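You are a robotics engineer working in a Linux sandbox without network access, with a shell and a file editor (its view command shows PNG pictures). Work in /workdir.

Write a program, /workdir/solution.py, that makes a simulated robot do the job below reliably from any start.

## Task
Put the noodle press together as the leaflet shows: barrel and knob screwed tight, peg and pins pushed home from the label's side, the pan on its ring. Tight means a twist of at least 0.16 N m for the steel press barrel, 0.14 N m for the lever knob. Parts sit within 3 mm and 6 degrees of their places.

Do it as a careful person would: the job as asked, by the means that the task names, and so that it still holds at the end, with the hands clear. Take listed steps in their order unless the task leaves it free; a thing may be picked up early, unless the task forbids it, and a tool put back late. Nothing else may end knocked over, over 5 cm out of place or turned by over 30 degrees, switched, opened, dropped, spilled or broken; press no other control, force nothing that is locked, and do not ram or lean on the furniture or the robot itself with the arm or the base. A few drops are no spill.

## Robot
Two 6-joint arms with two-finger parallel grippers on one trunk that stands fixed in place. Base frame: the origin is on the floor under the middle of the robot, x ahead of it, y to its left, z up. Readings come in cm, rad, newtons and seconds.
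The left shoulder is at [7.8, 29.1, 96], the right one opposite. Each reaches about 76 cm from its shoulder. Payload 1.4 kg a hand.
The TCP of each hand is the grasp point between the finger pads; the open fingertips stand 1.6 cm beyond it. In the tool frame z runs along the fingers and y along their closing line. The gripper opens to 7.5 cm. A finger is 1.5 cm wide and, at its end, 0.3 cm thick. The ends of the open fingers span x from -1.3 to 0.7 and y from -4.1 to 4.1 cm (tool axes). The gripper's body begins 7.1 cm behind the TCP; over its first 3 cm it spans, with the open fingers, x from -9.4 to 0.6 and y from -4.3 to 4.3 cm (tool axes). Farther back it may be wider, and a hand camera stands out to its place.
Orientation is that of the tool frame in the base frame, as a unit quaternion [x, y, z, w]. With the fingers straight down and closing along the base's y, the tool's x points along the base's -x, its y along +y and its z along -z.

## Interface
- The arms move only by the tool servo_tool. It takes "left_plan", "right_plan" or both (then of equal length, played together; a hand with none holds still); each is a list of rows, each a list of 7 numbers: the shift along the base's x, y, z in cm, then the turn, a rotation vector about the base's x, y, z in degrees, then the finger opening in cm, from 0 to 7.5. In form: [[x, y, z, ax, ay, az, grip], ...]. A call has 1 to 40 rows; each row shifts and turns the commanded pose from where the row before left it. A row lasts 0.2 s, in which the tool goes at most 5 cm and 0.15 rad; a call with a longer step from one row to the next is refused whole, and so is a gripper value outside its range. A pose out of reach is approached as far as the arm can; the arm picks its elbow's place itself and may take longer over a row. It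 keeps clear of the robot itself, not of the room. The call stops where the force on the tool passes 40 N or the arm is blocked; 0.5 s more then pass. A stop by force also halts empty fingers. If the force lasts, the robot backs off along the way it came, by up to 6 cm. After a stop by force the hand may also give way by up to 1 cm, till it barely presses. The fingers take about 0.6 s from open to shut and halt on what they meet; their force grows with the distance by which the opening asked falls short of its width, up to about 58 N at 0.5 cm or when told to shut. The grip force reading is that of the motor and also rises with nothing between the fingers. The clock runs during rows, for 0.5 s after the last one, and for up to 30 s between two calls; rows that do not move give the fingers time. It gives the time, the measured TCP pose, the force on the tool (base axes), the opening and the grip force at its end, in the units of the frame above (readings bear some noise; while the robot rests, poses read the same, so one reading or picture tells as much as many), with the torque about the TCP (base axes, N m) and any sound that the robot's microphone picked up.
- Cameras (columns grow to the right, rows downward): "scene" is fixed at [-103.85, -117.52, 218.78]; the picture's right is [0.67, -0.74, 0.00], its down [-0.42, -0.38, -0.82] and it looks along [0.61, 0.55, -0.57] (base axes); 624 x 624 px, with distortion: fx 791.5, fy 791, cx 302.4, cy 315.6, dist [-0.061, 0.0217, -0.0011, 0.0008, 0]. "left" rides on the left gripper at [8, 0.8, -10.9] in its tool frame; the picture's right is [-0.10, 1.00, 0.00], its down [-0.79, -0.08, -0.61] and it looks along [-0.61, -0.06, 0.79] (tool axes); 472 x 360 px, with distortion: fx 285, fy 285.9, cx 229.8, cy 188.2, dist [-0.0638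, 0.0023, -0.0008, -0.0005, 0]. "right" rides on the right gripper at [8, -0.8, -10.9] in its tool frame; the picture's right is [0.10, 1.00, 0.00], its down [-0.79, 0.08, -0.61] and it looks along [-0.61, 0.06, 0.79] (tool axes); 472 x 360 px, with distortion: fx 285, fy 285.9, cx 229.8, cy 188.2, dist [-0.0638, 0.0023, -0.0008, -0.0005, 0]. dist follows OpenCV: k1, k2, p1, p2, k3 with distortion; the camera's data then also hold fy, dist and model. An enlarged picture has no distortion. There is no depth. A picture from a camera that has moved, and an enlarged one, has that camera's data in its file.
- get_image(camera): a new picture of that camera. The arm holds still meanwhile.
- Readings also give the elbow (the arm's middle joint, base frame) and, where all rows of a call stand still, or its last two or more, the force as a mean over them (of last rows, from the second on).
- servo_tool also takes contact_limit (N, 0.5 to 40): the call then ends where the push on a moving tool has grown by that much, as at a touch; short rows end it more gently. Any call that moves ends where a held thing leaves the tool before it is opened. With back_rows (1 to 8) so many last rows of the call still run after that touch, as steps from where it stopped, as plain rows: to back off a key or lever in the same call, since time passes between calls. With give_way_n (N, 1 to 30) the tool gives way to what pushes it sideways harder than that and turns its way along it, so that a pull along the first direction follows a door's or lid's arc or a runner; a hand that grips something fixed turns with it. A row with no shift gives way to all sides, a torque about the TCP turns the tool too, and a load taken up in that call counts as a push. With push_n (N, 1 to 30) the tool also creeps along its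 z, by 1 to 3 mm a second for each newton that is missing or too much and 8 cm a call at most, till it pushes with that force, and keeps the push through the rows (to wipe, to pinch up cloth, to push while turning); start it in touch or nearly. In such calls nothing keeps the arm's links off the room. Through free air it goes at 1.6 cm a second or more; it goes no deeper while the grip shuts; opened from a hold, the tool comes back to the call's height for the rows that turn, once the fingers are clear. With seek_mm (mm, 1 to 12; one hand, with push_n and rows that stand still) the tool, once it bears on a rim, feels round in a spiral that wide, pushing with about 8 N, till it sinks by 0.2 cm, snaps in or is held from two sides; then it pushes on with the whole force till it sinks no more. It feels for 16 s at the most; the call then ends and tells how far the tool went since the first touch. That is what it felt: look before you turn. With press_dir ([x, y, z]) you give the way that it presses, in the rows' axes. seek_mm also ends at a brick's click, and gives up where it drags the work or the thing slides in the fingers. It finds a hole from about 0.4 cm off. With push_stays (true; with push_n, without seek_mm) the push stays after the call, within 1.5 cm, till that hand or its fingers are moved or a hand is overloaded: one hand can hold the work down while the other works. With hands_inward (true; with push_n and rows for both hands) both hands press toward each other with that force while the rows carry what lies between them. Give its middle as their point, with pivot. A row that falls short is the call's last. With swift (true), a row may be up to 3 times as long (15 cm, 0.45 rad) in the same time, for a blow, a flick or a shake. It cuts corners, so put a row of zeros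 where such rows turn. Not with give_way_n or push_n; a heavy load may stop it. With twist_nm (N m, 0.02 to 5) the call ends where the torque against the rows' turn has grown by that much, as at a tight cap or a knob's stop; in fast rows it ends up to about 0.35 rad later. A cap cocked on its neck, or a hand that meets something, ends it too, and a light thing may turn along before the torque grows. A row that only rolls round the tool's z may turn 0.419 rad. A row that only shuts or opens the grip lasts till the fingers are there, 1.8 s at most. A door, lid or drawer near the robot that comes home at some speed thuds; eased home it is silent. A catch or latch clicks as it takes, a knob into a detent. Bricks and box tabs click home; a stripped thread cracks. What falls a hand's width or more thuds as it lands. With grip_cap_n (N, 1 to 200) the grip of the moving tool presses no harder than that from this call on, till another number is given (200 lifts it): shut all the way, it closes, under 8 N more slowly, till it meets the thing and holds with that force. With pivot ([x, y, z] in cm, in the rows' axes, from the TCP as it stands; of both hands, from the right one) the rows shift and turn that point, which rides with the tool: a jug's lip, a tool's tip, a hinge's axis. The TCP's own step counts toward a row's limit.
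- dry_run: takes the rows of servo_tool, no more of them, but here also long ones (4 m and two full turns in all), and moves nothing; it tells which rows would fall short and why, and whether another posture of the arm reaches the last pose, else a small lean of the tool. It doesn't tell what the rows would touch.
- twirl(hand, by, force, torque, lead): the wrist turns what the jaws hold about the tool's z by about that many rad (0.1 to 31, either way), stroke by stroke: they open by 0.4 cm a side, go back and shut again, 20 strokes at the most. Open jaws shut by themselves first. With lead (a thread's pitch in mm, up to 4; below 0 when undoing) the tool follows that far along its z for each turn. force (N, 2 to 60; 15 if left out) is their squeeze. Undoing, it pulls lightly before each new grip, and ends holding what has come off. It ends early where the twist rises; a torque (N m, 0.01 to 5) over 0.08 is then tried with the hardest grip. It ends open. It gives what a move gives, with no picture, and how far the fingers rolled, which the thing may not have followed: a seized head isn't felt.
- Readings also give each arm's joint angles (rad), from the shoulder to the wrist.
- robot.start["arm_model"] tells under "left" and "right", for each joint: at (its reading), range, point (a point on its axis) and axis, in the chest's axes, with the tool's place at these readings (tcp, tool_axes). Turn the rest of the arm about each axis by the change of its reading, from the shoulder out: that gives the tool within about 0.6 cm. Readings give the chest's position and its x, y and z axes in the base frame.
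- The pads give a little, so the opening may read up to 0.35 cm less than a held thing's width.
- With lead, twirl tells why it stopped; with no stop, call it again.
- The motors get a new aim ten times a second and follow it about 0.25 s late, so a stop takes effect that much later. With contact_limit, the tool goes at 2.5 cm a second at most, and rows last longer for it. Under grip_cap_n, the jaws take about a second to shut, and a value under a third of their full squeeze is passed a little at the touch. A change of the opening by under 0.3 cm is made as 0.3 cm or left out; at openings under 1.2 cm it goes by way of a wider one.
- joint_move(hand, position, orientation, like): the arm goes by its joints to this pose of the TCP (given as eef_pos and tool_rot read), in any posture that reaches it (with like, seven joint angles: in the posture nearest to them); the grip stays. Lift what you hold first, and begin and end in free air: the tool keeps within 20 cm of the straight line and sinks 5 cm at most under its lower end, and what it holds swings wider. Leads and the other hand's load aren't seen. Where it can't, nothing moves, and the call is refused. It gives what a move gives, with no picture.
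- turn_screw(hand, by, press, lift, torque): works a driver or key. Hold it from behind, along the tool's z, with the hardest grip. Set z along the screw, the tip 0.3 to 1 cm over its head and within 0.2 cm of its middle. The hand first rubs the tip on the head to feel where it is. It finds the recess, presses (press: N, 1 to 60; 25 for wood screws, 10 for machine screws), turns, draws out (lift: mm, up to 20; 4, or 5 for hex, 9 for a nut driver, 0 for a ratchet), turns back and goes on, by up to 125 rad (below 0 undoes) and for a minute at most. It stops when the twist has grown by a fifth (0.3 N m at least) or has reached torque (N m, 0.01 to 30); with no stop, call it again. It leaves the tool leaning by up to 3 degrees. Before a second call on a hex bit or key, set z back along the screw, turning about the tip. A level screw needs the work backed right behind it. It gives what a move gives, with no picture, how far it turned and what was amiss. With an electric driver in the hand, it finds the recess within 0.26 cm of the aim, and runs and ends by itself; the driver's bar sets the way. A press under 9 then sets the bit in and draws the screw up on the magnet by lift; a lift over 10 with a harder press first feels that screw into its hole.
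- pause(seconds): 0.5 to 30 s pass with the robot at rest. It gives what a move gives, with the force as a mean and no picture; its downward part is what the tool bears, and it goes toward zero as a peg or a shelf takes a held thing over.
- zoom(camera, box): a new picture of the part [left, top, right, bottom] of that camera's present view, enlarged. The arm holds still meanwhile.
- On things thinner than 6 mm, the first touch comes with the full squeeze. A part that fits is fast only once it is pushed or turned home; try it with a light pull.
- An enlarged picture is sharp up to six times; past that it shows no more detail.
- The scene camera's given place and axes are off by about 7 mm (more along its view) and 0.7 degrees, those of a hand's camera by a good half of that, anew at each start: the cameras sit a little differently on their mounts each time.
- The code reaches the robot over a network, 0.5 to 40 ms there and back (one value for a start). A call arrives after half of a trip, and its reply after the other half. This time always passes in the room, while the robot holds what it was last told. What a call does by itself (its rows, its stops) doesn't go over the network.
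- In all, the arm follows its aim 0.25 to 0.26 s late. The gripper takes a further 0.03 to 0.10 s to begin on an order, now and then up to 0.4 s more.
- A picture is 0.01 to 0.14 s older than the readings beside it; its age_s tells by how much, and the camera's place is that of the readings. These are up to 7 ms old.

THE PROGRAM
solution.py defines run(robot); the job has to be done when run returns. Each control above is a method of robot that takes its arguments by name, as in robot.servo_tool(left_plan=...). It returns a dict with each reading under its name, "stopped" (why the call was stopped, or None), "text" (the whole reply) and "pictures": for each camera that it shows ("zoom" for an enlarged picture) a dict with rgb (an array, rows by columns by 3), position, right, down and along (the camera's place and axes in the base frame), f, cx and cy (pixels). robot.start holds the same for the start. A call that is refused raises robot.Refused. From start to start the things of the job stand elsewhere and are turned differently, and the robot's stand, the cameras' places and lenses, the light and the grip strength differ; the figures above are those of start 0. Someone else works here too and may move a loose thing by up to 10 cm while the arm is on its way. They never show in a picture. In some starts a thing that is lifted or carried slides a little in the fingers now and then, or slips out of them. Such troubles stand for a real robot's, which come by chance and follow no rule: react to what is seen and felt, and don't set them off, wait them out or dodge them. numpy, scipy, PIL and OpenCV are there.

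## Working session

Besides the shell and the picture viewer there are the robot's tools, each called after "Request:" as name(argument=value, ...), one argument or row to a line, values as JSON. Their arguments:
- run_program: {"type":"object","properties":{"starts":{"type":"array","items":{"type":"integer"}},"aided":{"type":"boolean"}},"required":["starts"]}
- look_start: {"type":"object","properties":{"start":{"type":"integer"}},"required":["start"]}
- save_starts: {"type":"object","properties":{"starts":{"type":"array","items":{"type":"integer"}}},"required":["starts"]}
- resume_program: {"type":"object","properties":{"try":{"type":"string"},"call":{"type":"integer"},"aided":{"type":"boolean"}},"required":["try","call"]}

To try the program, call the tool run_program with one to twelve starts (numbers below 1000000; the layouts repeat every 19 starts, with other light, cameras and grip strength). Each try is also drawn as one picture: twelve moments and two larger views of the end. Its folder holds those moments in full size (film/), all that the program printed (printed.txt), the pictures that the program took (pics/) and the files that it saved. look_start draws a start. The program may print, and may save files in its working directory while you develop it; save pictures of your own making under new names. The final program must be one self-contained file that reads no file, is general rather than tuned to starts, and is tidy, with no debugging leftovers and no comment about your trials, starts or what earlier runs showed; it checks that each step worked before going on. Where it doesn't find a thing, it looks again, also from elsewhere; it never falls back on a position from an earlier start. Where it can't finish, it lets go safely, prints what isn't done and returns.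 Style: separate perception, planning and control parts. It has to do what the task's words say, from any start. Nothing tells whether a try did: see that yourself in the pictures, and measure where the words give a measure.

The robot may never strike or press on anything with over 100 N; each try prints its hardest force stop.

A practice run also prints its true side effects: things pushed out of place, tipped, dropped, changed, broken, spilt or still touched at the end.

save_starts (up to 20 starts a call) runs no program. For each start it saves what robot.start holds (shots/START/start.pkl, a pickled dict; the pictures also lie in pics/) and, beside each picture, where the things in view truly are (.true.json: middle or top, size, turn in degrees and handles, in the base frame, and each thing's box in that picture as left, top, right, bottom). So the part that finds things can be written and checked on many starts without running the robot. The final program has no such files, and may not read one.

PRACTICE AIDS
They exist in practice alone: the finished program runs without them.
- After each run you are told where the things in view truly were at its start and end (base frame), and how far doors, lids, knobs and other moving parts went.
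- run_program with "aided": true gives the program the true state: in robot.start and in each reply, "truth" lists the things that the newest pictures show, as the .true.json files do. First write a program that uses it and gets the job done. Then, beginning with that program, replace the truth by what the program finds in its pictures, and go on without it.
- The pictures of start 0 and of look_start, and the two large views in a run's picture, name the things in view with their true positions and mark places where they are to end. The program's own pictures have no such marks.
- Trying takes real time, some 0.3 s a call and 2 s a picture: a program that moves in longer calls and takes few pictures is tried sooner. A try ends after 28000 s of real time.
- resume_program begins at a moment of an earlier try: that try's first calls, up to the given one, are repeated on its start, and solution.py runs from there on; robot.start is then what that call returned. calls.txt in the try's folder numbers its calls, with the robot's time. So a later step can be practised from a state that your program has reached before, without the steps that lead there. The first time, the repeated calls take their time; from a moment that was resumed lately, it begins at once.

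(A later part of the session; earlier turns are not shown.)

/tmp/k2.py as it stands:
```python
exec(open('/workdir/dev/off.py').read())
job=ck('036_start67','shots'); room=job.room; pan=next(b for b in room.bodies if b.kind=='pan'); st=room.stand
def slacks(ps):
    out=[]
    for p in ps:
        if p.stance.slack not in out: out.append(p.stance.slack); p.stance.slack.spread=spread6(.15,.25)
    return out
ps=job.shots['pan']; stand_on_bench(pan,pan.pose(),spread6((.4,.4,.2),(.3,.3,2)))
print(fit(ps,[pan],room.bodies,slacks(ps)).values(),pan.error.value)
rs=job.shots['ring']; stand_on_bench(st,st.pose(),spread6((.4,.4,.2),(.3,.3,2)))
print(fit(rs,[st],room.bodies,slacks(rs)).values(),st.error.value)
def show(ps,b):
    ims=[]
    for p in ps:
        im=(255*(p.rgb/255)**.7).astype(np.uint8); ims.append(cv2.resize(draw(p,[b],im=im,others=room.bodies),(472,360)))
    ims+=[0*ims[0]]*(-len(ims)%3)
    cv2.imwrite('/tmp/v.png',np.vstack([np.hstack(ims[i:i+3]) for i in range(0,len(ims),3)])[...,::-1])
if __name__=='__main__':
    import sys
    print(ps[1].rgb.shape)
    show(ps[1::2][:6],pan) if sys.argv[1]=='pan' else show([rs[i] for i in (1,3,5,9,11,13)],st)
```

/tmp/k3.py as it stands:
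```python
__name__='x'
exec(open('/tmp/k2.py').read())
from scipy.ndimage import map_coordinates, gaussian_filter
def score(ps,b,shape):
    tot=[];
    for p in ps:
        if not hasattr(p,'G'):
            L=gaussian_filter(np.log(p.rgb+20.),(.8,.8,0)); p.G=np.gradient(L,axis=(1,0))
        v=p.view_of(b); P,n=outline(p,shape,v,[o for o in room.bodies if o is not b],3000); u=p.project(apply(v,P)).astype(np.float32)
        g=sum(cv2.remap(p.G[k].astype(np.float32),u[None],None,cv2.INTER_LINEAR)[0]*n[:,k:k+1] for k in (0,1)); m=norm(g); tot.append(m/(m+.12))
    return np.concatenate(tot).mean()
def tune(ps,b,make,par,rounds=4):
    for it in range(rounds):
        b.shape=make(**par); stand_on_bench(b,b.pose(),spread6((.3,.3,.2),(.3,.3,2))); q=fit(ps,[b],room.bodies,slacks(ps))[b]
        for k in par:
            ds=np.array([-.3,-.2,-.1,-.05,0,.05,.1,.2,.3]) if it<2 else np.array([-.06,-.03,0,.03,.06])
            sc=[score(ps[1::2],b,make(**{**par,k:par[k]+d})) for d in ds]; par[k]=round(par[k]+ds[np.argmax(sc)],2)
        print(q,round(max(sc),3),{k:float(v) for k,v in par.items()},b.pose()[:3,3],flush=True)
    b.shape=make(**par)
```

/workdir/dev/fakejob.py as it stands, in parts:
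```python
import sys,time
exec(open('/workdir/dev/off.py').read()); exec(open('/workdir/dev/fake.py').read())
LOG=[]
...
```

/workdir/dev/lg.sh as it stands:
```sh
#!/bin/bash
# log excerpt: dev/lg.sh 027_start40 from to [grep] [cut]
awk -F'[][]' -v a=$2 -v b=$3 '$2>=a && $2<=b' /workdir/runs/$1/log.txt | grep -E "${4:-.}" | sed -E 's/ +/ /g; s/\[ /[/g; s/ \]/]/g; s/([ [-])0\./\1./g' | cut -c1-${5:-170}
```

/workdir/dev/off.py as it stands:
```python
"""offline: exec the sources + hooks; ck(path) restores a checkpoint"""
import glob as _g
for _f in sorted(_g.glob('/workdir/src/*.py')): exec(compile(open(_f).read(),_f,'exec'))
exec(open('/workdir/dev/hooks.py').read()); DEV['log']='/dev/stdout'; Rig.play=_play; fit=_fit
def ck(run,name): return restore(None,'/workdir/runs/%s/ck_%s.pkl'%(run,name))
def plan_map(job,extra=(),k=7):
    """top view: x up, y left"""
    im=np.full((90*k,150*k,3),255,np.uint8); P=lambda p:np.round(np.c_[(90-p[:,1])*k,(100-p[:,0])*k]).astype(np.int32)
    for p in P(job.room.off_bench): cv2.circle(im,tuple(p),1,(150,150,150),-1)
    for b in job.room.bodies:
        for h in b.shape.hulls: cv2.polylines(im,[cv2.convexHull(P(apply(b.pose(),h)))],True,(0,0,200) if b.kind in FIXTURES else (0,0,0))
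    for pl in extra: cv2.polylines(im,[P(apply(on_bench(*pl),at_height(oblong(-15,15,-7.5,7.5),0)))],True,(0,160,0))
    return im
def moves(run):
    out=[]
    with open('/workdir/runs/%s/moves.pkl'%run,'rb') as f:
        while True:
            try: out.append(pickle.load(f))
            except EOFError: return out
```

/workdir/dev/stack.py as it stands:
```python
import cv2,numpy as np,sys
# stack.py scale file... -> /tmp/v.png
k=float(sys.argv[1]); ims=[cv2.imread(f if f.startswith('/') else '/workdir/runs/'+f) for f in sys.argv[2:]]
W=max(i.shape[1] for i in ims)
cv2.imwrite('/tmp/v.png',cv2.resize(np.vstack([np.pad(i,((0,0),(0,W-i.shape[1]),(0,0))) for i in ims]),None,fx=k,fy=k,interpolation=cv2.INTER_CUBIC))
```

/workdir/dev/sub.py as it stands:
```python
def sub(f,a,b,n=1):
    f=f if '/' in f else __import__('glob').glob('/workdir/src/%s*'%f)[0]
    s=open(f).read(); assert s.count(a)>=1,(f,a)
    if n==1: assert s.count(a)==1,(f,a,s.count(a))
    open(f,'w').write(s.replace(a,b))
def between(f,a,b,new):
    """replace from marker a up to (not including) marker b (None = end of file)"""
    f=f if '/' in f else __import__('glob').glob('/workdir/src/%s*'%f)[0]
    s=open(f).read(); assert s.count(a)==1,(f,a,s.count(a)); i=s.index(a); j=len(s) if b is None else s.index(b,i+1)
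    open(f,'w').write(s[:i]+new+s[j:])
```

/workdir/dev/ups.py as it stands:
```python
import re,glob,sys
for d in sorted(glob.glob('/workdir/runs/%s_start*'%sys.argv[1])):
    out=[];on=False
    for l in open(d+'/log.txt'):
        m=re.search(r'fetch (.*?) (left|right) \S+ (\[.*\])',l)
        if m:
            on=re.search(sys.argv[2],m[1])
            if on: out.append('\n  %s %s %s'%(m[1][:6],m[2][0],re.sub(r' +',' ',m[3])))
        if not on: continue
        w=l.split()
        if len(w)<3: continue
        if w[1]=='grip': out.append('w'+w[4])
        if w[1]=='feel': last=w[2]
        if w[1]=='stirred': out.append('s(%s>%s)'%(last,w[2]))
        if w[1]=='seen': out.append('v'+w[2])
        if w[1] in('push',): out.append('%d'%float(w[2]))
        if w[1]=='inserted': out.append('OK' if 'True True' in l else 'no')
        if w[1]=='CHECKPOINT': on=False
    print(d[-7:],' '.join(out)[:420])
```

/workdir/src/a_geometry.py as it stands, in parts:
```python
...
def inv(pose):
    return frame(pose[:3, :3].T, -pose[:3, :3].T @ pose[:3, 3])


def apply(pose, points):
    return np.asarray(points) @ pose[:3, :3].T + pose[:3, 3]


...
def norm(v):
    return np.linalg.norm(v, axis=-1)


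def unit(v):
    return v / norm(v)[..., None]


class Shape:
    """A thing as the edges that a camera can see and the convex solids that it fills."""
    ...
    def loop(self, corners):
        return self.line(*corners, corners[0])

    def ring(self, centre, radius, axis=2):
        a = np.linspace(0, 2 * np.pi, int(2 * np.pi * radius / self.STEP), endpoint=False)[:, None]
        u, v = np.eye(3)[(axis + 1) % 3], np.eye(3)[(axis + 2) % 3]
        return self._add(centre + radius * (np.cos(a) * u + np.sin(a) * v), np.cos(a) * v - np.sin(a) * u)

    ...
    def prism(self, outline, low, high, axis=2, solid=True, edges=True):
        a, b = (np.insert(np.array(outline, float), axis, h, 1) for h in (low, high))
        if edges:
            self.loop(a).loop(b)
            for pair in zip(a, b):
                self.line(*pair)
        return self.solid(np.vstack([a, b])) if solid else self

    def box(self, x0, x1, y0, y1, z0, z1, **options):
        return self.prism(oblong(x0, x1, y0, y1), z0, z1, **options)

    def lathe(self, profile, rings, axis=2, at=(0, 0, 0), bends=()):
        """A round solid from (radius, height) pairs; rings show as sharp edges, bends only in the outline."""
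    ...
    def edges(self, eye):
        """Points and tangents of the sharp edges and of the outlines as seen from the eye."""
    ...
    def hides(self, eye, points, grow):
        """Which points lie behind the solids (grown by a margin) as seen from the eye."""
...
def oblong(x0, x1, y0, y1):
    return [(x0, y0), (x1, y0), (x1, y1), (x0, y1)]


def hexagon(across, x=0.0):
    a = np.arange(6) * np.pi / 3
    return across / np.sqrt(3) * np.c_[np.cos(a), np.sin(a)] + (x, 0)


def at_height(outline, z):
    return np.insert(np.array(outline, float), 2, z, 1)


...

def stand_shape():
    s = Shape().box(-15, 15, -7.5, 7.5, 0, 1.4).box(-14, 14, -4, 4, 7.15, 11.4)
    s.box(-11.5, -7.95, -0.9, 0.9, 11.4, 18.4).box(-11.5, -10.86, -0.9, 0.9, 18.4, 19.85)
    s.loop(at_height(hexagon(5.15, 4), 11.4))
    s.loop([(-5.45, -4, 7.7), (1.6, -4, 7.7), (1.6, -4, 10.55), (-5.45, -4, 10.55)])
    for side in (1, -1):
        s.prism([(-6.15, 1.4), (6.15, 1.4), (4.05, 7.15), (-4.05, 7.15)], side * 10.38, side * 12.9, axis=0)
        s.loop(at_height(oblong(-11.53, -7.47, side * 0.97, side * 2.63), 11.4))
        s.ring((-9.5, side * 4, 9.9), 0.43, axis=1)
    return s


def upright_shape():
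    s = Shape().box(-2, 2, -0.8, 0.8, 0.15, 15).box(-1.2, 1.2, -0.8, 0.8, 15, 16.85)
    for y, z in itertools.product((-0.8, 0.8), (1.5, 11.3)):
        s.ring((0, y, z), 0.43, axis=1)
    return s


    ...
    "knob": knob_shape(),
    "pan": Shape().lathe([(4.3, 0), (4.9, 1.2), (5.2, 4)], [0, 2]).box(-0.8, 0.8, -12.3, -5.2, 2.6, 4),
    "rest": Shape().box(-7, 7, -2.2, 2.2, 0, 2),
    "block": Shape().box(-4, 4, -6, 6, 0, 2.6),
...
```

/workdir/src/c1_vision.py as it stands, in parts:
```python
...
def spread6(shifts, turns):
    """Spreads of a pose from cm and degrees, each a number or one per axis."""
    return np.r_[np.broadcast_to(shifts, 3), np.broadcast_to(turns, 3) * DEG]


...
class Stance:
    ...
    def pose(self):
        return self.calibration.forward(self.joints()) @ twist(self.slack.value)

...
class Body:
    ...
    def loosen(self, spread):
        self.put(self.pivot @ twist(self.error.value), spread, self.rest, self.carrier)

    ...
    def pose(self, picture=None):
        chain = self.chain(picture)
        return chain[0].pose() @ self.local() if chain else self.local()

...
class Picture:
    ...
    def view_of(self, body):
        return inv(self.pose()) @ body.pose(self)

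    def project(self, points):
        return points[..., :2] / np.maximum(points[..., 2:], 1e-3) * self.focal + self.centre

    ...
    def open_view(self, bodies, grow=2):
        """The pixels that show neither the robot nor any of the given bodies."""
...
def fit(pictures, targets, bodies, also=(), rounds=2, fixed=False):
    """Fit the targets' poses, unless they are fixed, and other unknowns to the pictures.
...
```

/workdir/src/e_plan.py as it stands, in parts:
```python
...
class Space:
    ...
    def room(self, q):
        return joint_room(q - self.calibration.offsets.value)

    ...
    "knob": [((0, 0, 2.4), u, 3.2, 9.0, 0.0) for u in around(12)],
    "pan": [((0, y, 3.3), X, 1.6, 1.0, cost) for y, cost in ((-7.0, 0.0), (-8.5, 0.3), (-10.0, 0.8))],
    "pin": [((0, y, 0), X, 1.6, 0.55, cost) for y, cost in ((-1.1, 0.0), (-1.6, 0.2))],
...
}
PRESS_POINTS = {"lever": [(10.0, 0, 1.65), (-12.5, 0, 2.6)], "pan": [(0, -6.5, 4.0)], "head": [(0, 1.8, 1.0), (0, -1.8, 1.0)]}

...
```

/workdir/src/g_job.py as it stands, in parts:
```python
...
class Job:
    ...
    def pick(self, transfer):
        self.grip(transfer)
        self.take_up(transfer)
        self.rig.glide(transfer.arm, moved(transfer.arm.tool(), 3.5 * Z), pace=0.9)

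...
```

View /tmp/v.png

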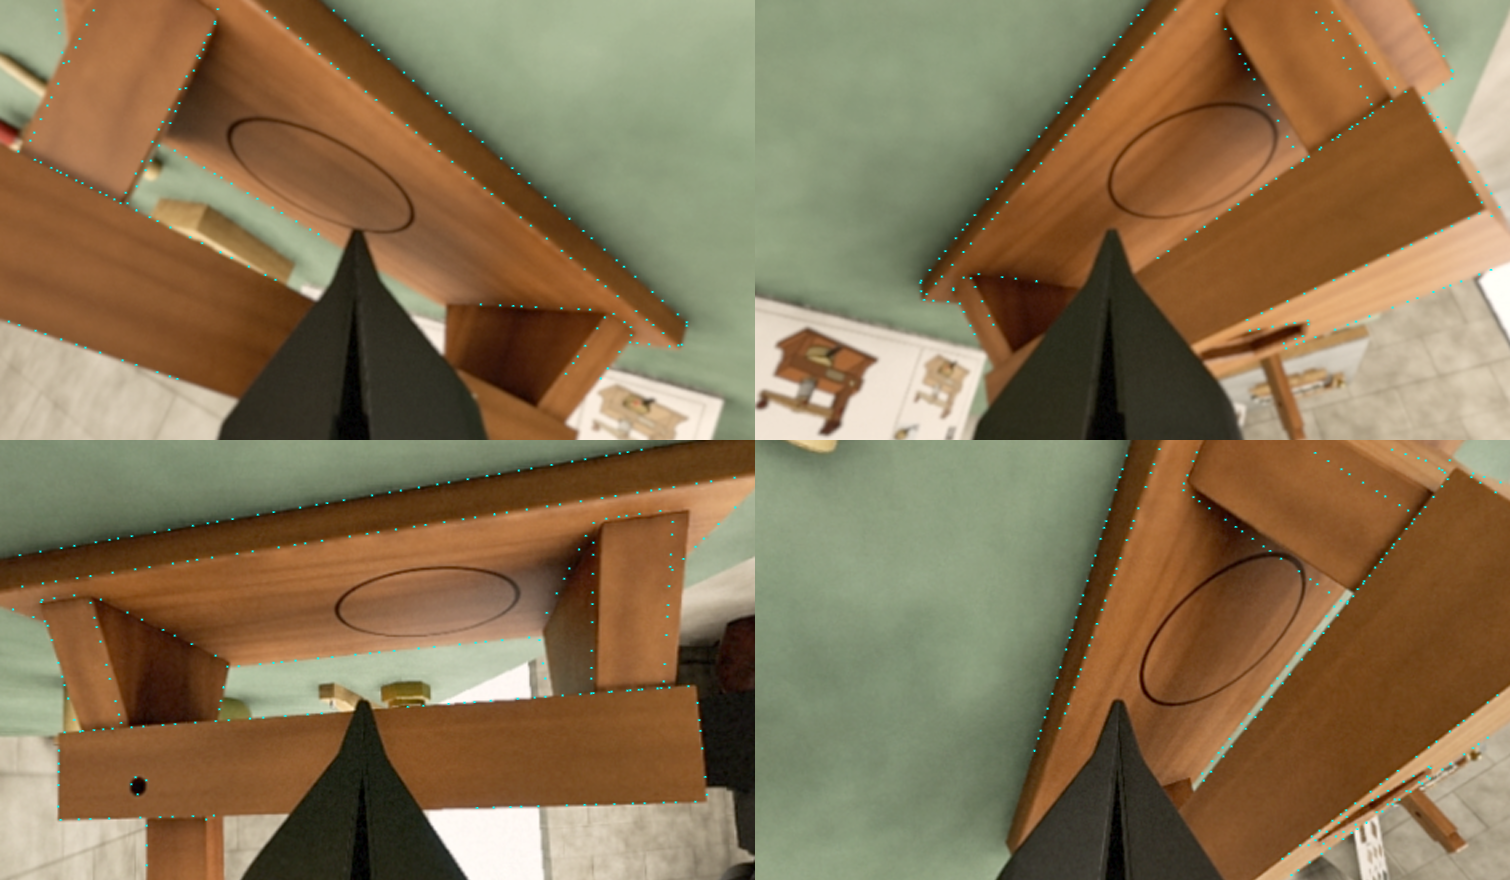

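```bash
cd /workdir && cat > dev/tune.py <<'E'
"""parametric refit of a shape on the sights of many checkpoints"""
exec(open('/workdir/dev/off.py').read())
from scipy.ndimage import gaussian_filter
def slacks(ps):
    out=[]
    for p in ps:
        if p.stance.slack not in out: out.append(p.stance.slack); p.stance.slack.spread=spread6(.15,.25)
    return out
def score(sets,shape):
    tot=[]
    for ps,b,bodies in sets:
      for p in ps:
        if not hasattr(p,'G'):
            L=gaussian_filter(np.log(p.rgb+20.),(1.,1.,0)); p.G=[g.astype(np.float32) for g in np.gradient(L,axis=(1,0))]
            eye=p.pose()[:3,3]; p.M=p.open_view([o for o in bodies if o is not b and o.kind!='stand' and (o.carrier is not None)],2)
        v=p.view_of(b); eye=inv(v)[:3,3]; P,T=shape.edges(eye); P,T=P[::2],T[::2]; s=apply(v,P); u=p.project(s)
        k=(s[:,2]>2)&(u>5).all(1)&(u<p.size-6).all(1); P,T,s,u=P[k],T[k],s[k],u[k]
        k=p.M[u[:,1].astype(int),u[:,0].astype(int)]; P,T,s,u=P[k],T[k],s[k],u[k]
        k=~shape.hides(eye,P,-.03); P,T,s,u=P[k],T[k],s[k],u[k]
        if not len(P): continue
        n=unit(p.project(s+.08*T@v[:3,:3].T)-u)[:,::-1]*(1,-1); u=u.astype(np.float32)
        g=sum(cv2.remap(p.G[k],u[None],None,cv2.INTER_LINEAR)[0]*n[:,k:k+1] for k in (0,1)); m=norm(g); tot.append(m/(m+.12))
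    return np.concatenate(tot).mean()
def tune(sets,make,par,steps=(.12,.07,.04,.04)):
    for st in steps:
        shape=make(**par); qs=[]
        for ps,b,bodies in sets:
            b.shape=shape; b.loosen(spread6(.2,.4)); qs.append(fit(ps,[b],bodies,slacks(ps))[b][0])
        for k in par:
            ds=st*np.arange(-2,3); sc=np.array([score(sets,make(**{**par,k:par[k]+d})) for d in ds]); c=np.polyfit(ds,sc,2)
            d=np.clip(-c[1]/2/c[0],ds[0],ds[-1]) if c[0]<0 and st<.1 else ds[sc.argmax()]
            par[k]=round(float(par[k]+d),2)
        print(round(np.mean(qs),3),round(sc.max(),4),par,flush=True)
def sets_of(pairs,pick):
    out=[]
    for run,name in pairs:
        try: job=ck(run,name)
        except FileNotFoundError: continue
        out.append((job.sights[:4],pick(job),job.room.bodies))
    return out
E
cat > /tmp/t1.py <<'E'
exec(open('/workdir/dev/tune.py').read())
def make(bx,by,bz,b0,ex,ey,ez,et,la,lb,li,lo,ma,mb,mi,mo,ri,ro,p0,p1,p2,py,pz,pt,hx,l0,l1,lz0,lz1):
    s = Shape().box(-bx, bx, -by, by, b0, bz).box(-ex, ex, -ey, ey, ez, et)
    s.box(p0, p1, -py, py, 11.4, pz).box(p0, p2, -py, py, pz, pt)
    s.loop(at_height(hexagon(hx, 4), 11.4))
    s.loop([(l0, -ey, lz0), (l1, -ey, lz0), (l1, -ey, lz1), (l0, -ey, lz1)])
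    s.ring((4,0,1.6),ri).ring((4,0,1.6),ro)
    s.prism([(-la, 1.6), (la, 1.6), (lb, ez), (-lb, ez)], li, lo, axis=0)
    s.prism([(-ma, 1.6), (ma, 1.6), (mb, ez), (-mb, ez)], mo, mi, axis=0)
    for side in (1, -1):
        s.loop(at_height(oblong(-11.53, -7.47, side * 0.97, side * 2.63), 11.4))
        s.ring((-9.5, side * ey, 9.9), 0.43, axis=1)
    return s
names=['die','first_upright','peg','pivot_pin','pan','plunger']
sets=sets_of([('035_start%d'%s,names[(s+k)%6]) for s in range(57,69) for k in (0,3)],lambda j:j.room.stand)
job=ck('036_start67','shots'); sets.append((job.shots['ring'],job.room.stand,job.room.bodies))
tune(sets,make,dict(li=10.25,lo=13.5,mi=-10.45,mo=-12.95,la=6.2,lb=3.85,ma=6.2,mb=3.95,ri=4.4,ro=4.7,bx=15,by=7.5,bz=1.4,b0=0.02,ex=14,ey=4,ez=7.15,et=11.38,p0=-11.5,p1=-7.95,p2=-10.86,py=.9,pz=18.4,pt=19.85,hx=5.15,l0=-5.45,l1=1.6,lz0=7.7,lz1=10.55))
E
OMP_NUM_THREADS=1 nohup python3 /tmp/t1.py > /tmp/t1.out 2>&1 &
bash dev/lg.sh 035_start66 1000 1040 "" 170 | grep -v "set_aim\|measure" | tail -22; bash dev/lg.sh 035_start66 1193 1370 "" 130 | grep -v "set_aim\|measure" | head -50
```

```text
[1005] inserted pivot pin True False short by 1.09
[1008] backer [(0.63, 129), (0.0, 0), (0.0, 0), (0.0, 0), (0.62, 318), (0.76, 132), (0.0, 0), (0.64, 55)] [.02 .14 -.02 -. -. .] [.91 -.34 .24 -.26 . .97 -.33 -.94 -.09]
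[1011] drive .0 .0 at [-.05 -1.06 -.06] [-.22 .01 .59] F [6.86 -1.88 -.81] back [.05 .28 -.05] F [11.01 5.04 1.47]
[1012] drive 2.0 .0 at [-.01 -1.02 -.04] [-.18 -.39 .49] F [4.04 -3.26 -1.01] back [.4 -.17 -.06] F [5.38 4.95 1.68]
[1013] drive 4.0 .0 at [-.01 -.93 -.04] [-.07 -.4 .45] F [-.3 -7.68 5.01] back [.47 -.23 -.03] F [4.77 6.49 1.38]
[1014] drive 6.0 .0 at [.02 -.88 -.] [.09 -.45 .37] F [1.05 -9.08 3.21] back [.49 -.29 -.05] F [11.09 9.52 2.36]
[1015] drive 8.0 .0 at [.02 -.83 .01] [.06 -.36 .32] F [.44 -11.6 3.91] back [.58 -.33 -.02] F [4.34 6.89 1.58]
[1016] drive 10.0 .0 at [.05 -.75 .] [.11 -.41 .19] F [.64 -14.19 3.92] back [.62 -.4 -.03] F [8.59 11.85 1.96]
[1017] drive 12.0 -.21 at [.08 -.68 .04] [.26 -.43 .07] F [2.36 -15.25 2.81] back [.66 -.45 -.03] F [12.22 15.2 1.25]
[1018] drive 14.0 -.61 at [.09 -.65 .05] [.33 -.44 .02] F [.11 -17.35 2.12] back [.69 -.5 -.01] F [12.61 17.17 2.34]
[1019] drive 16.0 -1.23 at [.14 -.56 .02] [.2 -.45 -.01] F [-4.27 -18.32 -.16] back [.75 -.55 -.02] F [9.67 16.73 1.55]
[1020] drive 18.0 -2.01 at [.15 -.52 .03] [.24 -.45 -.06] F [-5.09 -22.44 .54] back [.78 -.58 -.02] F [13.06 20.95 2.34]
[1021] drive 20.0 -2.93 at [.18 -.46 .04] [.33 -.46 -.17] F [-5.7 -23.95 .55] back [.83 -.61 -.] F [11.1 21.85 1.64]
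[1022] drive 22.0 -3.0 at [.22 -.37 .08] [.42 -.21 -.22] F [-5.6 -26.52 .35] back [.91 -.66 .01] F [8.87 21.38 2.05]
[1023] drive 24.0 -3.0 at [.22 -.29 .14] [.57 -.23 -.22] F [1.43 -29.14 4.54] back [.94 -.71 .02] F [6.71 22.32 .95]
[1024] !! ['left hand out of reach, approached as far as the arm can: row 1 (row 1: the arm would meet the other arm; short by .4 cm and .017 rad)'] None
[1024] drive 26.0 -3.0 at [.23 -.27 .15] [.62 -.24 -.28] F [1.92 -29.24 4.13] back [.98 -.75 -.] F [6.92 23.4 2.05]
[1193] inspect fork pin .68 [-.06 .13 -.] [.06 -. .03]
[1193] CHECKPOINT fork pin real 2287 s
[1193] relay head right [49.5 -7. -2.67] 37.54 .0
[1195] refind head .71 258 [.07 .06 .02 -.]
[1200] grip head right 4.1 [.12 .07 -.04 .01 -. -.]
[1203] hold head .72 .06 [-.01 .03 -.03 -. -.01 .] down [.34 -. .94]
[1209] refind head .72 263 [-.1 .03 -.02 -.]
[1209] relay head right [49.5 -7. -.3] 37.59 .0
[1212] refind head .7 278 [.05 .04 -.02 -.]
[1215] grip head right 4.1 [.01 -.03 . -. . -.]
[1218] hold head .73 .16 [-.09 -.02 -.08 . -.01 .] down [.17 -. .98]
[1224] refind head .71 278 [-.02 . -.02 .]
[1224] relay head right [49.5 -8.5 -2.36] 37.95 .0
[1226] refind head .7 275 [-.01 .02 -.01 -.]
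[1229] grip head right 4.1 [-.01 -.1 .05 -. . .]
[1232] search ['head'] 3
[1253] found [('pin', array([39.01, 23.3 , -2.94]), np.float64(1.0)), ('head', array([48.54, -7.98, 1.]), np.float64(1.0))]
[1253] relay head right [49.5 -8.5 .24] 38.12 .0
[1255] refind head .71 284 [.1 -. .01 -.]
[1261] grip head right 4.12 [-.08 -. .02 . -. -.01]
[1264] search ['head'] 3
[1283] found [('pin', array([39.01, 23.3 , -2.94]), np.float64(1.0)), ('head', array([48.69, -8.15, .83]), np.float64(1.0))]
[1283] relay head right [48. -7. 2.92] 37.89 .0
[1285] refind head .71 285 [.12 .02 -. .]
[1291] grip head right 4.12 [.21 -.07 .05 -. -. -.01]
[1294] hold head .7 .11 [.01 -.01 -.05 .01 -. .01] down [-.01 -. 1.]
[1300] refind head .69 285 [-.09 -.01 -. .]
[1300] relay head right [52.5 -8.5 1.87] 38.85 .0
[1302] refind head .7 275 [.05 .08 -.01 .]
[1308] grip head right 4.1 [.2 .04 .02 .01 -.01 .]
[1311] hold head .71 .08 [.02 -.02 -.04 . -.01 -.] down [.15 . .99]
[1317] refind head .71 276 [-.05 .03 -.01 .]
[1317] relay head right [51. -7. .76] 38.0 .0
[1319] refind head .76 264 [.02 .01 -. -.]
[1323] grip head right 4.1 [-.37 -.21 . -.01 .01 -.01]
[1327] hold head .71 .27 [-.24 .01 .03 . -.01 -.] down [.35 .01 .94]
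[1333] refind head .75 267 [.02 .04 -.01 .]
[1333] relay head right [51. -8.5 -3.09] 38.24 .0
[1335] refind head .75 261 [-. -.04 .02 .]
[1338] grip head right 4.12 [.01 -.04 .05 . . -.]
[1341] hold head .76 .1 [-.07 -.01 .01 -. -.01 .] down [.34 -. .94]
[1347] refind head .77 267 [.01 -.02 -.03 .01]
[1347] relay head right [49.5 -8.5 2.24] 37.96 .0
[1349] refind head .76 198 [.01 .11 .03 -.]
[1352] grip head right 4.1 [.07 .01 .32 -. -. .]
[1355] hold head .77 .22 [.02 -. -.19 -. .01 -.] down [.63 -. .77]
[1362] refind head .69 211 [.08 .04 .01 -.]
[1362] TROUBLE no grasp of the head reaches the press
[1363] relay head right [49.5 -8.5 2.25] 37.97 .0
[1366] refind head .71 278 [-.11 -.07 -.02 .]
```

```bash
cd /workdir && python3 - <<'E'
s=open('/workdir/dev/ups.py').read()
s=s.replace("""out.append('OK' if 'True True' in l else 'no')""","""out.append('OK' if 'True True' in l else 'no' if 'False False' in l else 'SHORT%s'%w[-1])
        if w[1]=='drive': out[-1:]=out[-1:]*(out[-1][0]!='d')+['d%d'%float(w[2])]
        if w[1]=='TROUBLE': out.append('T'+w[0])""").replace("out.append('s(%s>%s)'%(last,w[2]))","out.append('s%s'%w[2])").replace("[:420]","[:700].replace('0.','.')")
open('/workdir/dev/ups.py','w').write(s)
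E
python3 dev/ups.py 035 "pin|peg"
```

```text
start57 
  peg l [ . .77 -.64] w1.46 v.44 d24 SHORT7.47 v.55 d18 OK T[660] w1.46 d12 OK 
  pivot  l [ . . -1.] w1.46 v.25 d14 OK 
  fork p l [ . .77 -.64] w1.46 v.5 d16 SHORT.51 d12 SHORT.52 d12 SHORT.39 T[1231] w1.46 d12 OK
start58 
  peg l [ . .77 -.64] w1.47 v.53 d14 SHORT.34 d12 OK 
  pivot  l [ . .77 -.64] w1.47 s.14 v.02 no s.5 v.44 d12 OK 
  fork p l [ . .64 -.77] w1.44 v.42 d14 OK
start59 
  peg l [ . .77 -.64] w1.46 v.51 d12 OK 
  pivot  l [ . .77 -.64] w1.42 v.36 d14 SHORT.19 d12 OK 
  fork p l [ . .64 -.77] w1.46 v.72 d14 SHORT.21 d12 OK
start60 
  peg l [ . .77 -.64] w1.45 s.56 v.57 d16 OK 
  pivot  l [ . .77 -.64] w1.45 s.21 v.01 no s.07 v.02 no s.21 v.06 no v.07 no s.05 v.03 no s.05 v.05 no s.15 v.15 no s.2 v.04 no T[1020] s.09 v-.02 no s.16 v.07 no s.19 v.11 no s.25 v.08 no s.32 v.15 no s.07 v.04 no s.25 v.18 no v.39 d14 OK 
  fork p l [ . .77 -.64] w1.45 v.42 d12 OK
start61 
  peg l [ . .77 -.64] w1.46 v.37 d18 OK T[612] w1.46 d12 OK 
  pivot  l [ . .77 -.64] w1.46 s.61 v.5 d12 OK 
  fork p l [ . .64 -.77] w1.46 v.6 d12 OK
start62 
start63 
  peg l [ . .77 -.64] w1.46 s.11 v.05 no s.43 v.21 no v.75 d16 OK
start64 
  peg l [ . . -1.] w1.46 s.07 v.15 no s.21 v.31 d18 OK 
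  pivot  l [ . .34 -.94] w1.46 v.41 d12 OK 
  fork p l [ . .64 -.77] w1.46 v.6 d14 OK
start65 
  peg l [ . .5 -.87] w1.46 v.44 d18 OK 
  pivot  l [ . .64 -.77] w1.46 v.39 d14 OK 
  fork p l [ . .77 -.64] w1.46 v.34 d12 OK
start66 
  peg l [ . .77 -.64] w1.46 s.54 v.73 d16 OK 
  pivot  l [ . .77 -.64] w1.46 v.51 d28 SHORT3.21 d28 SHORT3.73 d28 SHORT3.69 d22 SHORT1.07 d24 SHORT1.07 d20 SHORT1.09 d26 T[1031] w1.46 d12 OK 
  fork p l [ . .64 -.77] w1.46 T[1104] 
  fork p l [ . .5 -.87] w1.46 v.45 d12 OK
start67 
  peg l [ . .17 -.98] w1.46 s.13 v.15 no s.38 v.34 d18 OK 
  pivot  l [ . .34 -.94] w1.46 v.32 d16 OK 
  fork p l [ . .77 -.64] w1.43 v.17 no v.14 no s.5 v.49 d16 OK
start68 
  peg l [ . .77 -.64] w1.45 v.51 d14 OK 
  pivot  l [ . .64 -.77] w1.47 v.38 no v.27 d14 OK 
  fork p l [ . .64 -.77] w1.45 s.18 v.07 no v.49 d12 OK
```

```bash
cd /workdir && python3 dev/ups.py 035 "lever|head|plunger" | sed 's/ l \[[^]]*\]//' | tr -d '\n' | sed 's/start/\n/g'; echo; grep -h "inspect" runs/035_start*/log.txt | grep -E "knob|peg|lever" | sed -E 's/ +/ /g; s/\[ /[/g; s/ \]/]/g; s/([ [-])0\./\1./g; s/inspect //' | sort -k2,2 -s | cut -c1-70
```

```text
57   plunge w3.46 0 2 0 2 0 2 6 6 OK   lever w1.74 0 0 OK s.1 no s.06 no s.08 no s.08 no s.16 no s.02 no s.13 no s.07 no T[933] 0 0 OK 0 0 4 4 OK   head b w4.13 0 0 4 4 OK
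58   plunge r [ .87 . -.5 ] w3.46 s-.1 no s.62 0 2 0 4 0 4 7 8 OK   lever w1.71 0 0 0 OK s.29 no 0 0 4 OK T[862] w1.71 s-.05 no 0 0 1 3 5 5 OK   head b w4.09 0 2 4 OK
59   plunge w3.46 0 1 1 0 1 0 4 OK   lever w1.73 0 0 0 OK s.03 no 0 0 2 4 5 7 9 OK   head b w4.12 0 2 4 OK
60   plunge w3.45 s.06 no s.41 no s.47 0 2 1 1 0 0 4 OK   lever w1.73 0 0 0 OK s.04 no 0 0 3 5 7 8 10 OK   head b w4.12 0 0 4 OK
61   plunge w3.46 s.57 0 3 2 2 2 3 7 7 OK   lever w1.74 0 0 OK 0 0 2 3 5 7 9 10 OK   head b w4.12 0 3 4 OK
62   plunge w3.46 T[267]   plunge w3.46 0 3 2 2 2 1 5 OK
63   plunge w3.46 0 1 0 1 0 4 OK   lever w1.74 T[659] T[676] T[677] T[678] T[679] T[680] T[681] T[682] T[683] T[684]
64   plunge w3.46 s.36 no s.52 0 2 1 0 0 1 5 OK   lever w1.74 0 0 OK 0 0 4 OK   head b w4.12 0 2 4 OK
65   plunge w3.46 s.7 0 1 1 2 2 0 4 OK   lever w1.73 0 0 0 OK 0 0 4 OK   head b w4.1 0 3 4 OK
66   plunge w3.46 s.38 no s.5 0 3 2 2 2 2 6 OK   lever w1.72 0 0 0 OK s.03 no s-.02 no 0 0 2 4 6 8 10 11 13 OK
67   plunge w3.47 s.63 0 2 1 1 1 1 5 5 OK   lever w1.73 s1.81 0 0 OK s.13 no 0 0 4 4 OK   head b w4.11 s1.21 0 4 4 OK
68   plunge w3.46 0 2 1 1 1 0 4 OK   lever w1.72 0 0 OK 0 0 4 OK   head b w4.12 0 2 4 4 OK
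[1517] knob .63 [.03 -.14 -.09] [-.13 -.1 -.]
[1391] knob .68 [-.04 -.15 -.15] [-.6 -.05 .]
[1298] knob .67 [-.02 -.31 -.1] [-.5 .33 .]
[1301] knob .65 [-.01 -.31 -.13] [-.22 .41 .]
[1310] knob .67 [-.02 -.3 -.09] [-.29 -.34 .]
[1313] knob .65 [-.02 -.29 -.1] [-.15 .08 .]
[1337] knob .61 [.02 -.18 -.14] [1.43 -.06 -.]
[1646] knob .64 [-.06 -.03 -.16] [-.07 -.05 -.]
[1181] knob .68 [-.05 -.18 -.1] [-.87 . .]
[1023] knob .65 [.07 -.38 -.21] [-2.36 .38 .]
[1026] knob .63 [.1 -.32 -.13] [-1.6 .56 .]
[1036] knob .62 [.12 -.36 -.14] [-3.93 -.19 .]
[1040] knob .59 [.12 -.3 -.12] [.1 -.52 .]
[1065] knob .65 [.01 -.22 -.07] [-.65 -.41 .]
[1033] knob .12 [-.54 -.56 1.01] [.44 -1.15 -.]
[1036] knob .1 [-.98 .68 1.51] [-2.72 -2.99 -.]
[1040] knob .23 [.62 -.46 -1.47] [-8.5 .77 -.]
[1119] knob .67 [-.04 -.29 -.12] [-.18 -.55 .]
[1122] knob .63 [.02 -.25 -.09] [-.11 -.51 .]
[1131] knob .65 [-.02 -.25 -.13] [-.39 . -.]
[1134] knob .63 [-.02 -.25 -.11] [.19 -.05 .]
[1160] knob .58 [-.04 -.27 -.29] [6.67 -4.32 .]
[1163] knob .56 [-.01 -.23 -.16] [3. -1.46 .]
[1108] knob .67 [-.02 -.21 -.12] [-1.15 1.45 -.]
[983] lever .78 [-.01 -.01 .05] [-.27 .03 -.49]
[859] lever .8 [1.71 .07 .04] [-.68 .28 -.51]
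[862] lever .8 [2. .02 .02] [-.19 .12 -.48]
[870] lever .79 [2.02 .01 .02] [-.15 .09 -.5]
[873] lever .78 [2.02 .01 .02] [-.09 .07 -.54]
[943] lever .78 [.01 -.03 .03] [-.2 .13 -.12]
[818] lever .79 [-.03 .08 .13] [-.09 2.48 .04]
[667] lever .77 [-.05 -.03 .16] [-.02 2.72 .41]
[722] lever .79 [-.05 . .16] [-.07 2.68 .21]
[632] lever .79 [.02 .02 .03] [-.97 .2 -.19]
[658] lever .79 [-. -.01 .05] [-.07 .07 -.6]
[781] lever .8 [-.14 .01 .18] [-.66 2.99 .18]
[651] lever .76 [.05 -.01 -.] [-.65 .13 -.43]
[630] lever .8 [.03 -.04 .04] [-.27 .15 .11]
[656] peg .74 [-.01 -.65 .09] [-.7 -. -.02]
[660] peg .73 [-. -.66 .09] [-.69 -. .02]
[669] peg .72 [. -.66 .09] [-.7 . .1]
[673] peg .73 [. -.67 .09] [-.63 . .23]
[708] peg .68 [-.01 .03 .03] [-.09 . -.19]
[717] peg .77 [.01 -.23 -.01] [-.03 . .15]
[731] peg .77 [-.01 .03 .01] [.13 . -.08]
[557] peg .73 [-.03 -.11 .02] [-.58 . -.17]
[609] peg .71 [.03 -.39 .07] [-.87 -. .22]
[612] peg .72 [.03 -.4 .07] [-.76 . .2]
[621] peg .73 [.03 -.4 .07] [-.41 . .45]
[624] peg .74 [.03 -.41 .07] [-.51 . .63]
[657] peg .71 [.03 .01 .02] [-.2 -. .03]
[648] peg .71 [.01 .07 .04] [.08 -. .01]
[585] peg .78 [-.04 . -.03] [.03 . -.3]
[596] peg .72 [.01 -.01 -.03] [.32 -. -.06]
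[625] peg .73 [-.03 -. .01] [-.02 -. -.27]
[570] peg .71 [.03 .01 .03] [-.12 -. -.18]
[570] peg .78 [. -. .02] [.21 . .04]
```

```bash
cd /workdir && bash dev/lg.sh 035_start66 750 781 "push|feel|miss|inserted" 150 | tail -22; python3 dev/stack.py 0.9 035_start66/fit_0781_lever.jpg; cat /tmp/t1.out
```

```text
[758] miss [.02 .03 .] [-.14 -.38 -.15] line [.03 -.02 -1.]
[759] feel -.36 .0 [-.02 .03 2.96]
[760] feel -.05 0 [-. .03 2.65]
[761] feel .02 .13 [-. .02 2.58]
[762] feel .34 .01 [-.01 .01 2.26]
[763] feel .35 .21 [-.01 .01 2.25]
[764] feel .7 .06 [-.02 . 1.9]
[765] push .0 at [-.2 -.01 .95] [.18 .39 .09] F [-4.29 3.93 .89]
[766] push .5 at [-.12 -. .33] [.17 .54 .07] F [-1.04 .36 7.9]
[767] push 2.6 at [-.11 -.01 .31] [.07 .52 .01] F [1.57 -1.96 6.8]
[768] push 4.7 at [-.11 -.02 .28] [.08 .54 .01] F [-.4 -.26 12.6]
[769] push 6.6 at [-.1 .01 .27] [.12 .43 .] F [.84 -1.92 12.9]
[770] push 8.4 at [-.11 .01 .24] [.11 .51 .07] F [.24 -.88 15.7]
[771] push 10.1 at [-.11 -. .23] [.09 .52 .08] F [2.18 -2.98 15.21]
[772] push 11.8 at [-.1 .01 .22] [.02 .55 .03] F [.05 -1.44 18.4]
[773] push 13.4 at [-.09 .02 .18] [.04 .58 .12] F [4.26 -1.45 17.1]
[774] inserted lever True True short by .39
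0.672 0.6044 {'li': 10.49, 'lo': 13.38, 'mi': -10.21, 'mo': -12.83, 'la': 6.2, 'lb': 3.73, 'ma': 5.96, 'mb': 3.83, 'ri': 4.64, 'ro': 4.7, 'bx': 15.0, 'by': 7.5, 'bz': 1.4, 'b0': 0.02, 'ex': 14.0, 'ey': 4.0, 'ez': 7.15, 'et': 11.38, 'p0': -11.5, 'p1': -7.95, 'p2': -10.86, 'py': 0.9, 'pz': 18.4, 'pt': 19.85, 'hx': 5.15, 'l0': -5.57, 'l1': 1.48, 'lz0': 7.7, 'lz1': 10.55}
0.694 0.6207 {'li': 10.53, 'lo': 13.35, 'mi': -10.1, 'mo': -12.96, 'la': 6.21, 'lb': 3.69, 'ma': 6.1, 'mb': 3.74, 'ri': 4.63, 'ro': 4.65, 'bx': 14.96, 'by': 7.51, 'bz': 1.4, 'b0': 0.0, 'ex': 13.99, 'ey': 4.01, 'ez': 7.13, 'et': 11.37, 'p0': -11.44, 'p1': -7.97, 'p2': -10.86, 'py': 0.9, 'pz': 18.37, 'pt': 19.81, 'hx': 5.13, 'l0': -5.59, 'l1': 1.47, 'lz0': 7.75, 'lz1': 10.6}
0.708 0.6272 {'li': 10.55, 'lo': 13.32, 'mi': -10.1, 'mo': -12.92, 'la': 6.24, 'lb': 3.73, 'ma': 6.15, 'mb': 3.71, 'ri': 4.64, 'ro': 4.64, 'bx': 14.92, 'by': 7.51, 'bz': 1.4, 'b0': 0.0, 'ex': 13.97, 'ey': 4.01, 'ez': 7.12, 'et': 11.37, 'p0': -11.45, 'p1': -7.97, 'p2': -10.88, 'py': 0.89, 'pz': 18.35, 'pt': 19.78, 'hx': 5.21, 'l0': -5.58, 'l1': 1.47, 'lz0': 7.75, 'lz1': 10.6}
0.717 0.6284 {'li': 10.56, 'lo': 13.32, 'mi': -10.09, 'mo': -12.9, 'la': 6.23, 'lb': 3.72, 'ma': 6.15, 'mb': 3.72, 'ri': 4.64, 'ro': 4.64, 'bx': 14.91, 'by': 7.5, 'bz': 1.4, 'b0': -0.0, 'ex': 13.96, 'ey': 4.01, 'ez': 7.12, 'et': 11.37, 'p0': -11.45, 'p1': -7.96, 'p2': -10.89, 'py': 0.89, 'pz': 18.34, 'pt': 19.76, 'hx': 5.19, 'l0': -5.57, 'l1': 1.48, 'lz0': 7.75, 'lz1': 10.6}
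```

View /tmp/v.png

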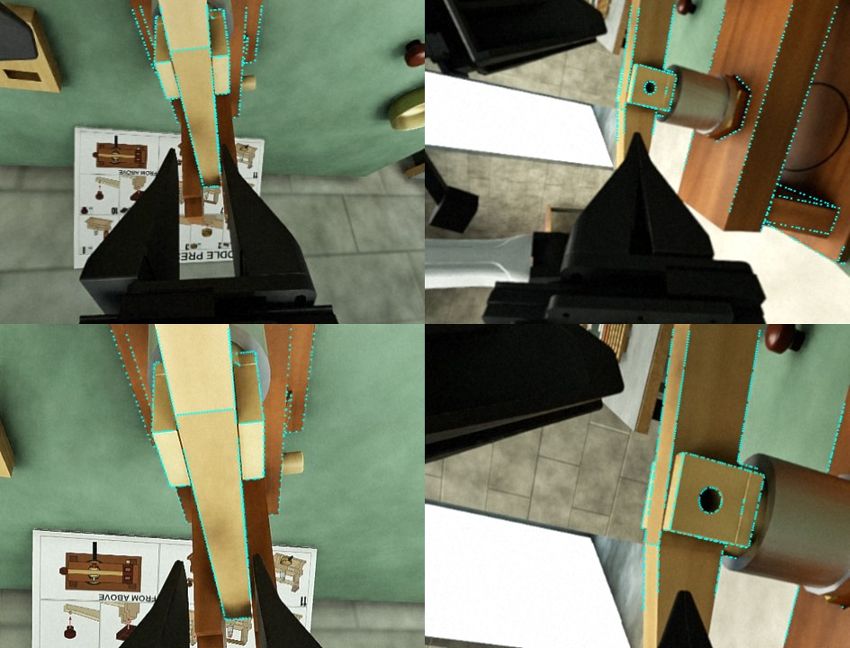

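```bash
cd /workdir && python3 - <<'E'
exec(open('dev/sub.py').read())
between('a_','def stand_shape','def upright_shape','''def stand_shape():
    s = Shape().box(-14.93, 14.93, -7.5, 7.5, 0, 1.4).box(-13.97, 13.97, -4, 4, 7.12, 11.38)
    s.box(-11.46, -7.96, -0.9, 0.9, 11.4, 18.35).box(-11.46, -10.89, -0.9, 0.9, 18.35, 19.78)
    s.loop(at_height(hexagon(5.17, 4), 11.4)).ring((4, 0, 1.6), 4.65)
    s.loop([(-5.56, -4, 7.75), (1.48, -4, 7.75), (1.48, -4, 10.6), (-5.56, -4, 10.6)])
    for side, leg in ((1, 10.55), (-1, -12.9)):
        s.prism([(-6.2, 1.6), (6.2, 1.6), (3.72, 7.12), (-3.72, 7.12)], leg, leg + 2.8, axis=0)
        s.loop(at_height(oblong(-11.53, -7.47, side * 0.97, side * 2.63), 11.4))
        s.ring((-9.5, side * 4, 9.9), 0.43, axis=1)
    return s


''')
between('a_','    "pan": Shape().lathe','    "rest": Shape','''    "pan": (Shape().lathe([(4.05, 0), (4.88, 1.08), (5.2, 3.95)], [2], bends=[0, 1])
            .box(-0.78, 0.78, -12.38, -5.22, 2.5, 3.65)),
''')
sub('e_','"pan": [((0, y, 3.3), X','"pan": [((0, y, 3.1), X')
sub('e_','"pan": [(0, -6.5, 4.0)]','"pan": [(0, -6.5, 3.7)]')
E
cat > /tmp/k7.py <<'E'
exec(open('/tmp/k3.py').read())
from scipy.ndimage import map_coordinates
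for p in rs[1::2][:8]:
    a=np.arange(72)*np.pi/36; r=np.arange(3.8,5.3,.02); P=np.stack([4+r[None]*np.cos(a)[:,None],r[None]*np.sin(a)[:,None],np.full((72,len(r)),1.6)],-1)
    v=p.view_of(st); u=p.project(apply(v,P.reshape(-1,3))); g=map_coordinates(p.rgb[...,0].astype(float),u.T[::-1],order=1).reshape(72,-1)
    bg=np.minimum(g[:,:5].mean(1),g[:,-5:].mean(1)); ok=(g.min(1)<.55*bg)&(bg>50); d=(g<(bg+g.min(1))[:,None]/2)[ok]
    mid=(d*r).sum(1)/d.sum(1); c=np.linalg.lstsq(np.c_[np.ones(72),np.cos(a),np.sin(a)][ok],mid,rcond=None)[0]
    print(ok.sum(),c,np.median(d.sum(1))*.02)
E
python3 /tmp/k7.py; bash dev/lg.sh 035_start60 667 800 "feel|miss|stirred|seen|measure" 190 | sed 's/slack.*guides/g/; s/measure .*stand/m/' | head -42
```

```text
dict_values([(0.6970461702738865, 4845)]) [ 0.29  0.12 -0.12 -0.   -0.01 -0.  ]
dict_values([(0.7251167900606406, 5468)]) [-0.03  0.13  0.03  0.   -0.   -0.  ]
50 [ 4.46 -0.03 -0.16] 0.2
60 [ 4.48 -0.03 -0.07] 0.2
69 [ 4.49 -0.04  0.04] 0.22
61 [ 4.49  0.07 -0.03] 0.2
71 [ 4.44 -0.04  0.18] 0.22
67 [ 4.46 -0.02  0.09] 0.22
52 [ 4.49 -0.02  0.04] 0.22
55 [4.44 0.   0.18] 0.22
[667] m [-.02 -.12 .07 -. . -.] part [-.11 -.03 -.29 -. .05 .01] g [.05 .01 .04]
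[695] m [. -.13 .08 -. . -.01] part [-.07 -.01 .1 -.01 .07 -.01] g [.01 -.02 .03]
[701] m [-.01 . .1 -. . .] part [-. -.01 -. -. .01 -.] g [.02 -.03 .03]
[701] miss [.11 -.04 .05] [.33 .03 -.69] line [.31 .95 -.]
[709] m [. . .1 -. . .] part [-.02 .01 .02 -. .02 -.] g [.02 -.03 .03]
[709] miss [.07 -.02 .07] [.71 -.13 -1.12] line [.31 .95 -.]
[710] feel -.26 0 [-.09 -5.86 -.12]
[711] feel -.04 0 [-.02 -5.64 -.1]
[712] feel .11 .05 [.04 -5.49 -.09]
[713] feel .18 .17 [.06 -5.42 -.1]
[714] feel .2 .36 [.06 -5.4 -.1]
[715] stirred .21 [.07 -5.39 -.12]
[719] m [-.01 .02 .09 -. . .] part [.03 -.02 -.03 . -. -.] g [.01 .12 .05]
[719] seen .01 [.08 -5.59 -.16]
[727] m [.03 .05 .1 -. . -.] part [-.03 .01 .02 -.02 -. -.01] g [.01 .1 .04]
[736] m [.01 -.03 .11 -. . .] part [.01 -.01 -.01 -. .01 -.] g [.02 .1 .05]
[736] miss [.03 -.01 .02] [-.06 -.36 -.2] line [.32 .95 -.]
[737] feel -.29 .0 [-.13 -5.89 -.02]
[738] feel -.08 0 [-.05 -5.68 -.03]
[739] feel .08 .03 [-. -5.52 -.08]
[740] feel .09 .23 [-. -5.51 -.17]
[741] feel .1 .41 [.01 -5.5 -.17]
[742] stirred .07 [-.09 -5.53 -.48]
[746] m [-.03 .01 .11 -. . -.] part [.03 .01 -.01 . . .] g [.01 .11 .04]
[746] seen .02 [-.13 -5.58 -.51]
[753] m [.04 .02 .12 . -. .] part [-.08 .02 .07 .02 .04 .01] g [-.02 -.02 .]
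[763] m [-.01 -.03 .1 -. . -.] part [.04 . -.05 . -.01 .] g [.03 -.01 .05]
[763] miss [-.04 .01 -.1] [1.08 -.31 -.03] line [.31 .95 -.]
[764] feel -.31 .0 [-.08 -5.91 .14]
[765] feel -.16 .0 [-.03 -5.76 .11]
[766] feel .03 .0 [.05 -5.57 .12]
[767] feel .17 .07 [.09 -5.43 .1]
[768] feel .19 .25 [.09 -5.41 .1]
[769] feel .21 .43 [.1 -5.39 .1]
[770] stirred .21 [.17 -5.39 .09]
[774] m [-.01 -.04 .12 -. . -.] part [. . .02 -. -. -.] g [.01 .11 .04]
[774] seen .06 [.14 -5.54 .09]
[781] m [-.01 .11 .11 -. . .] part [-.17 -.05 .2 -.01 -.01 -.01] g [.01 .1 .04]
[790] m [.04 -.02 .11 -. -. .] part [.04 .02 -.03 -. . -.] g [.03 .06 .06]
[790] miss [.09 -.03 .03] [.38 -.28 .2] line [.32 .95 -.]
[791] feel -.42 .0 [-.65 -6.02 .12]
[792] feel -.15 0 [-.57 -5.75 .1]
```

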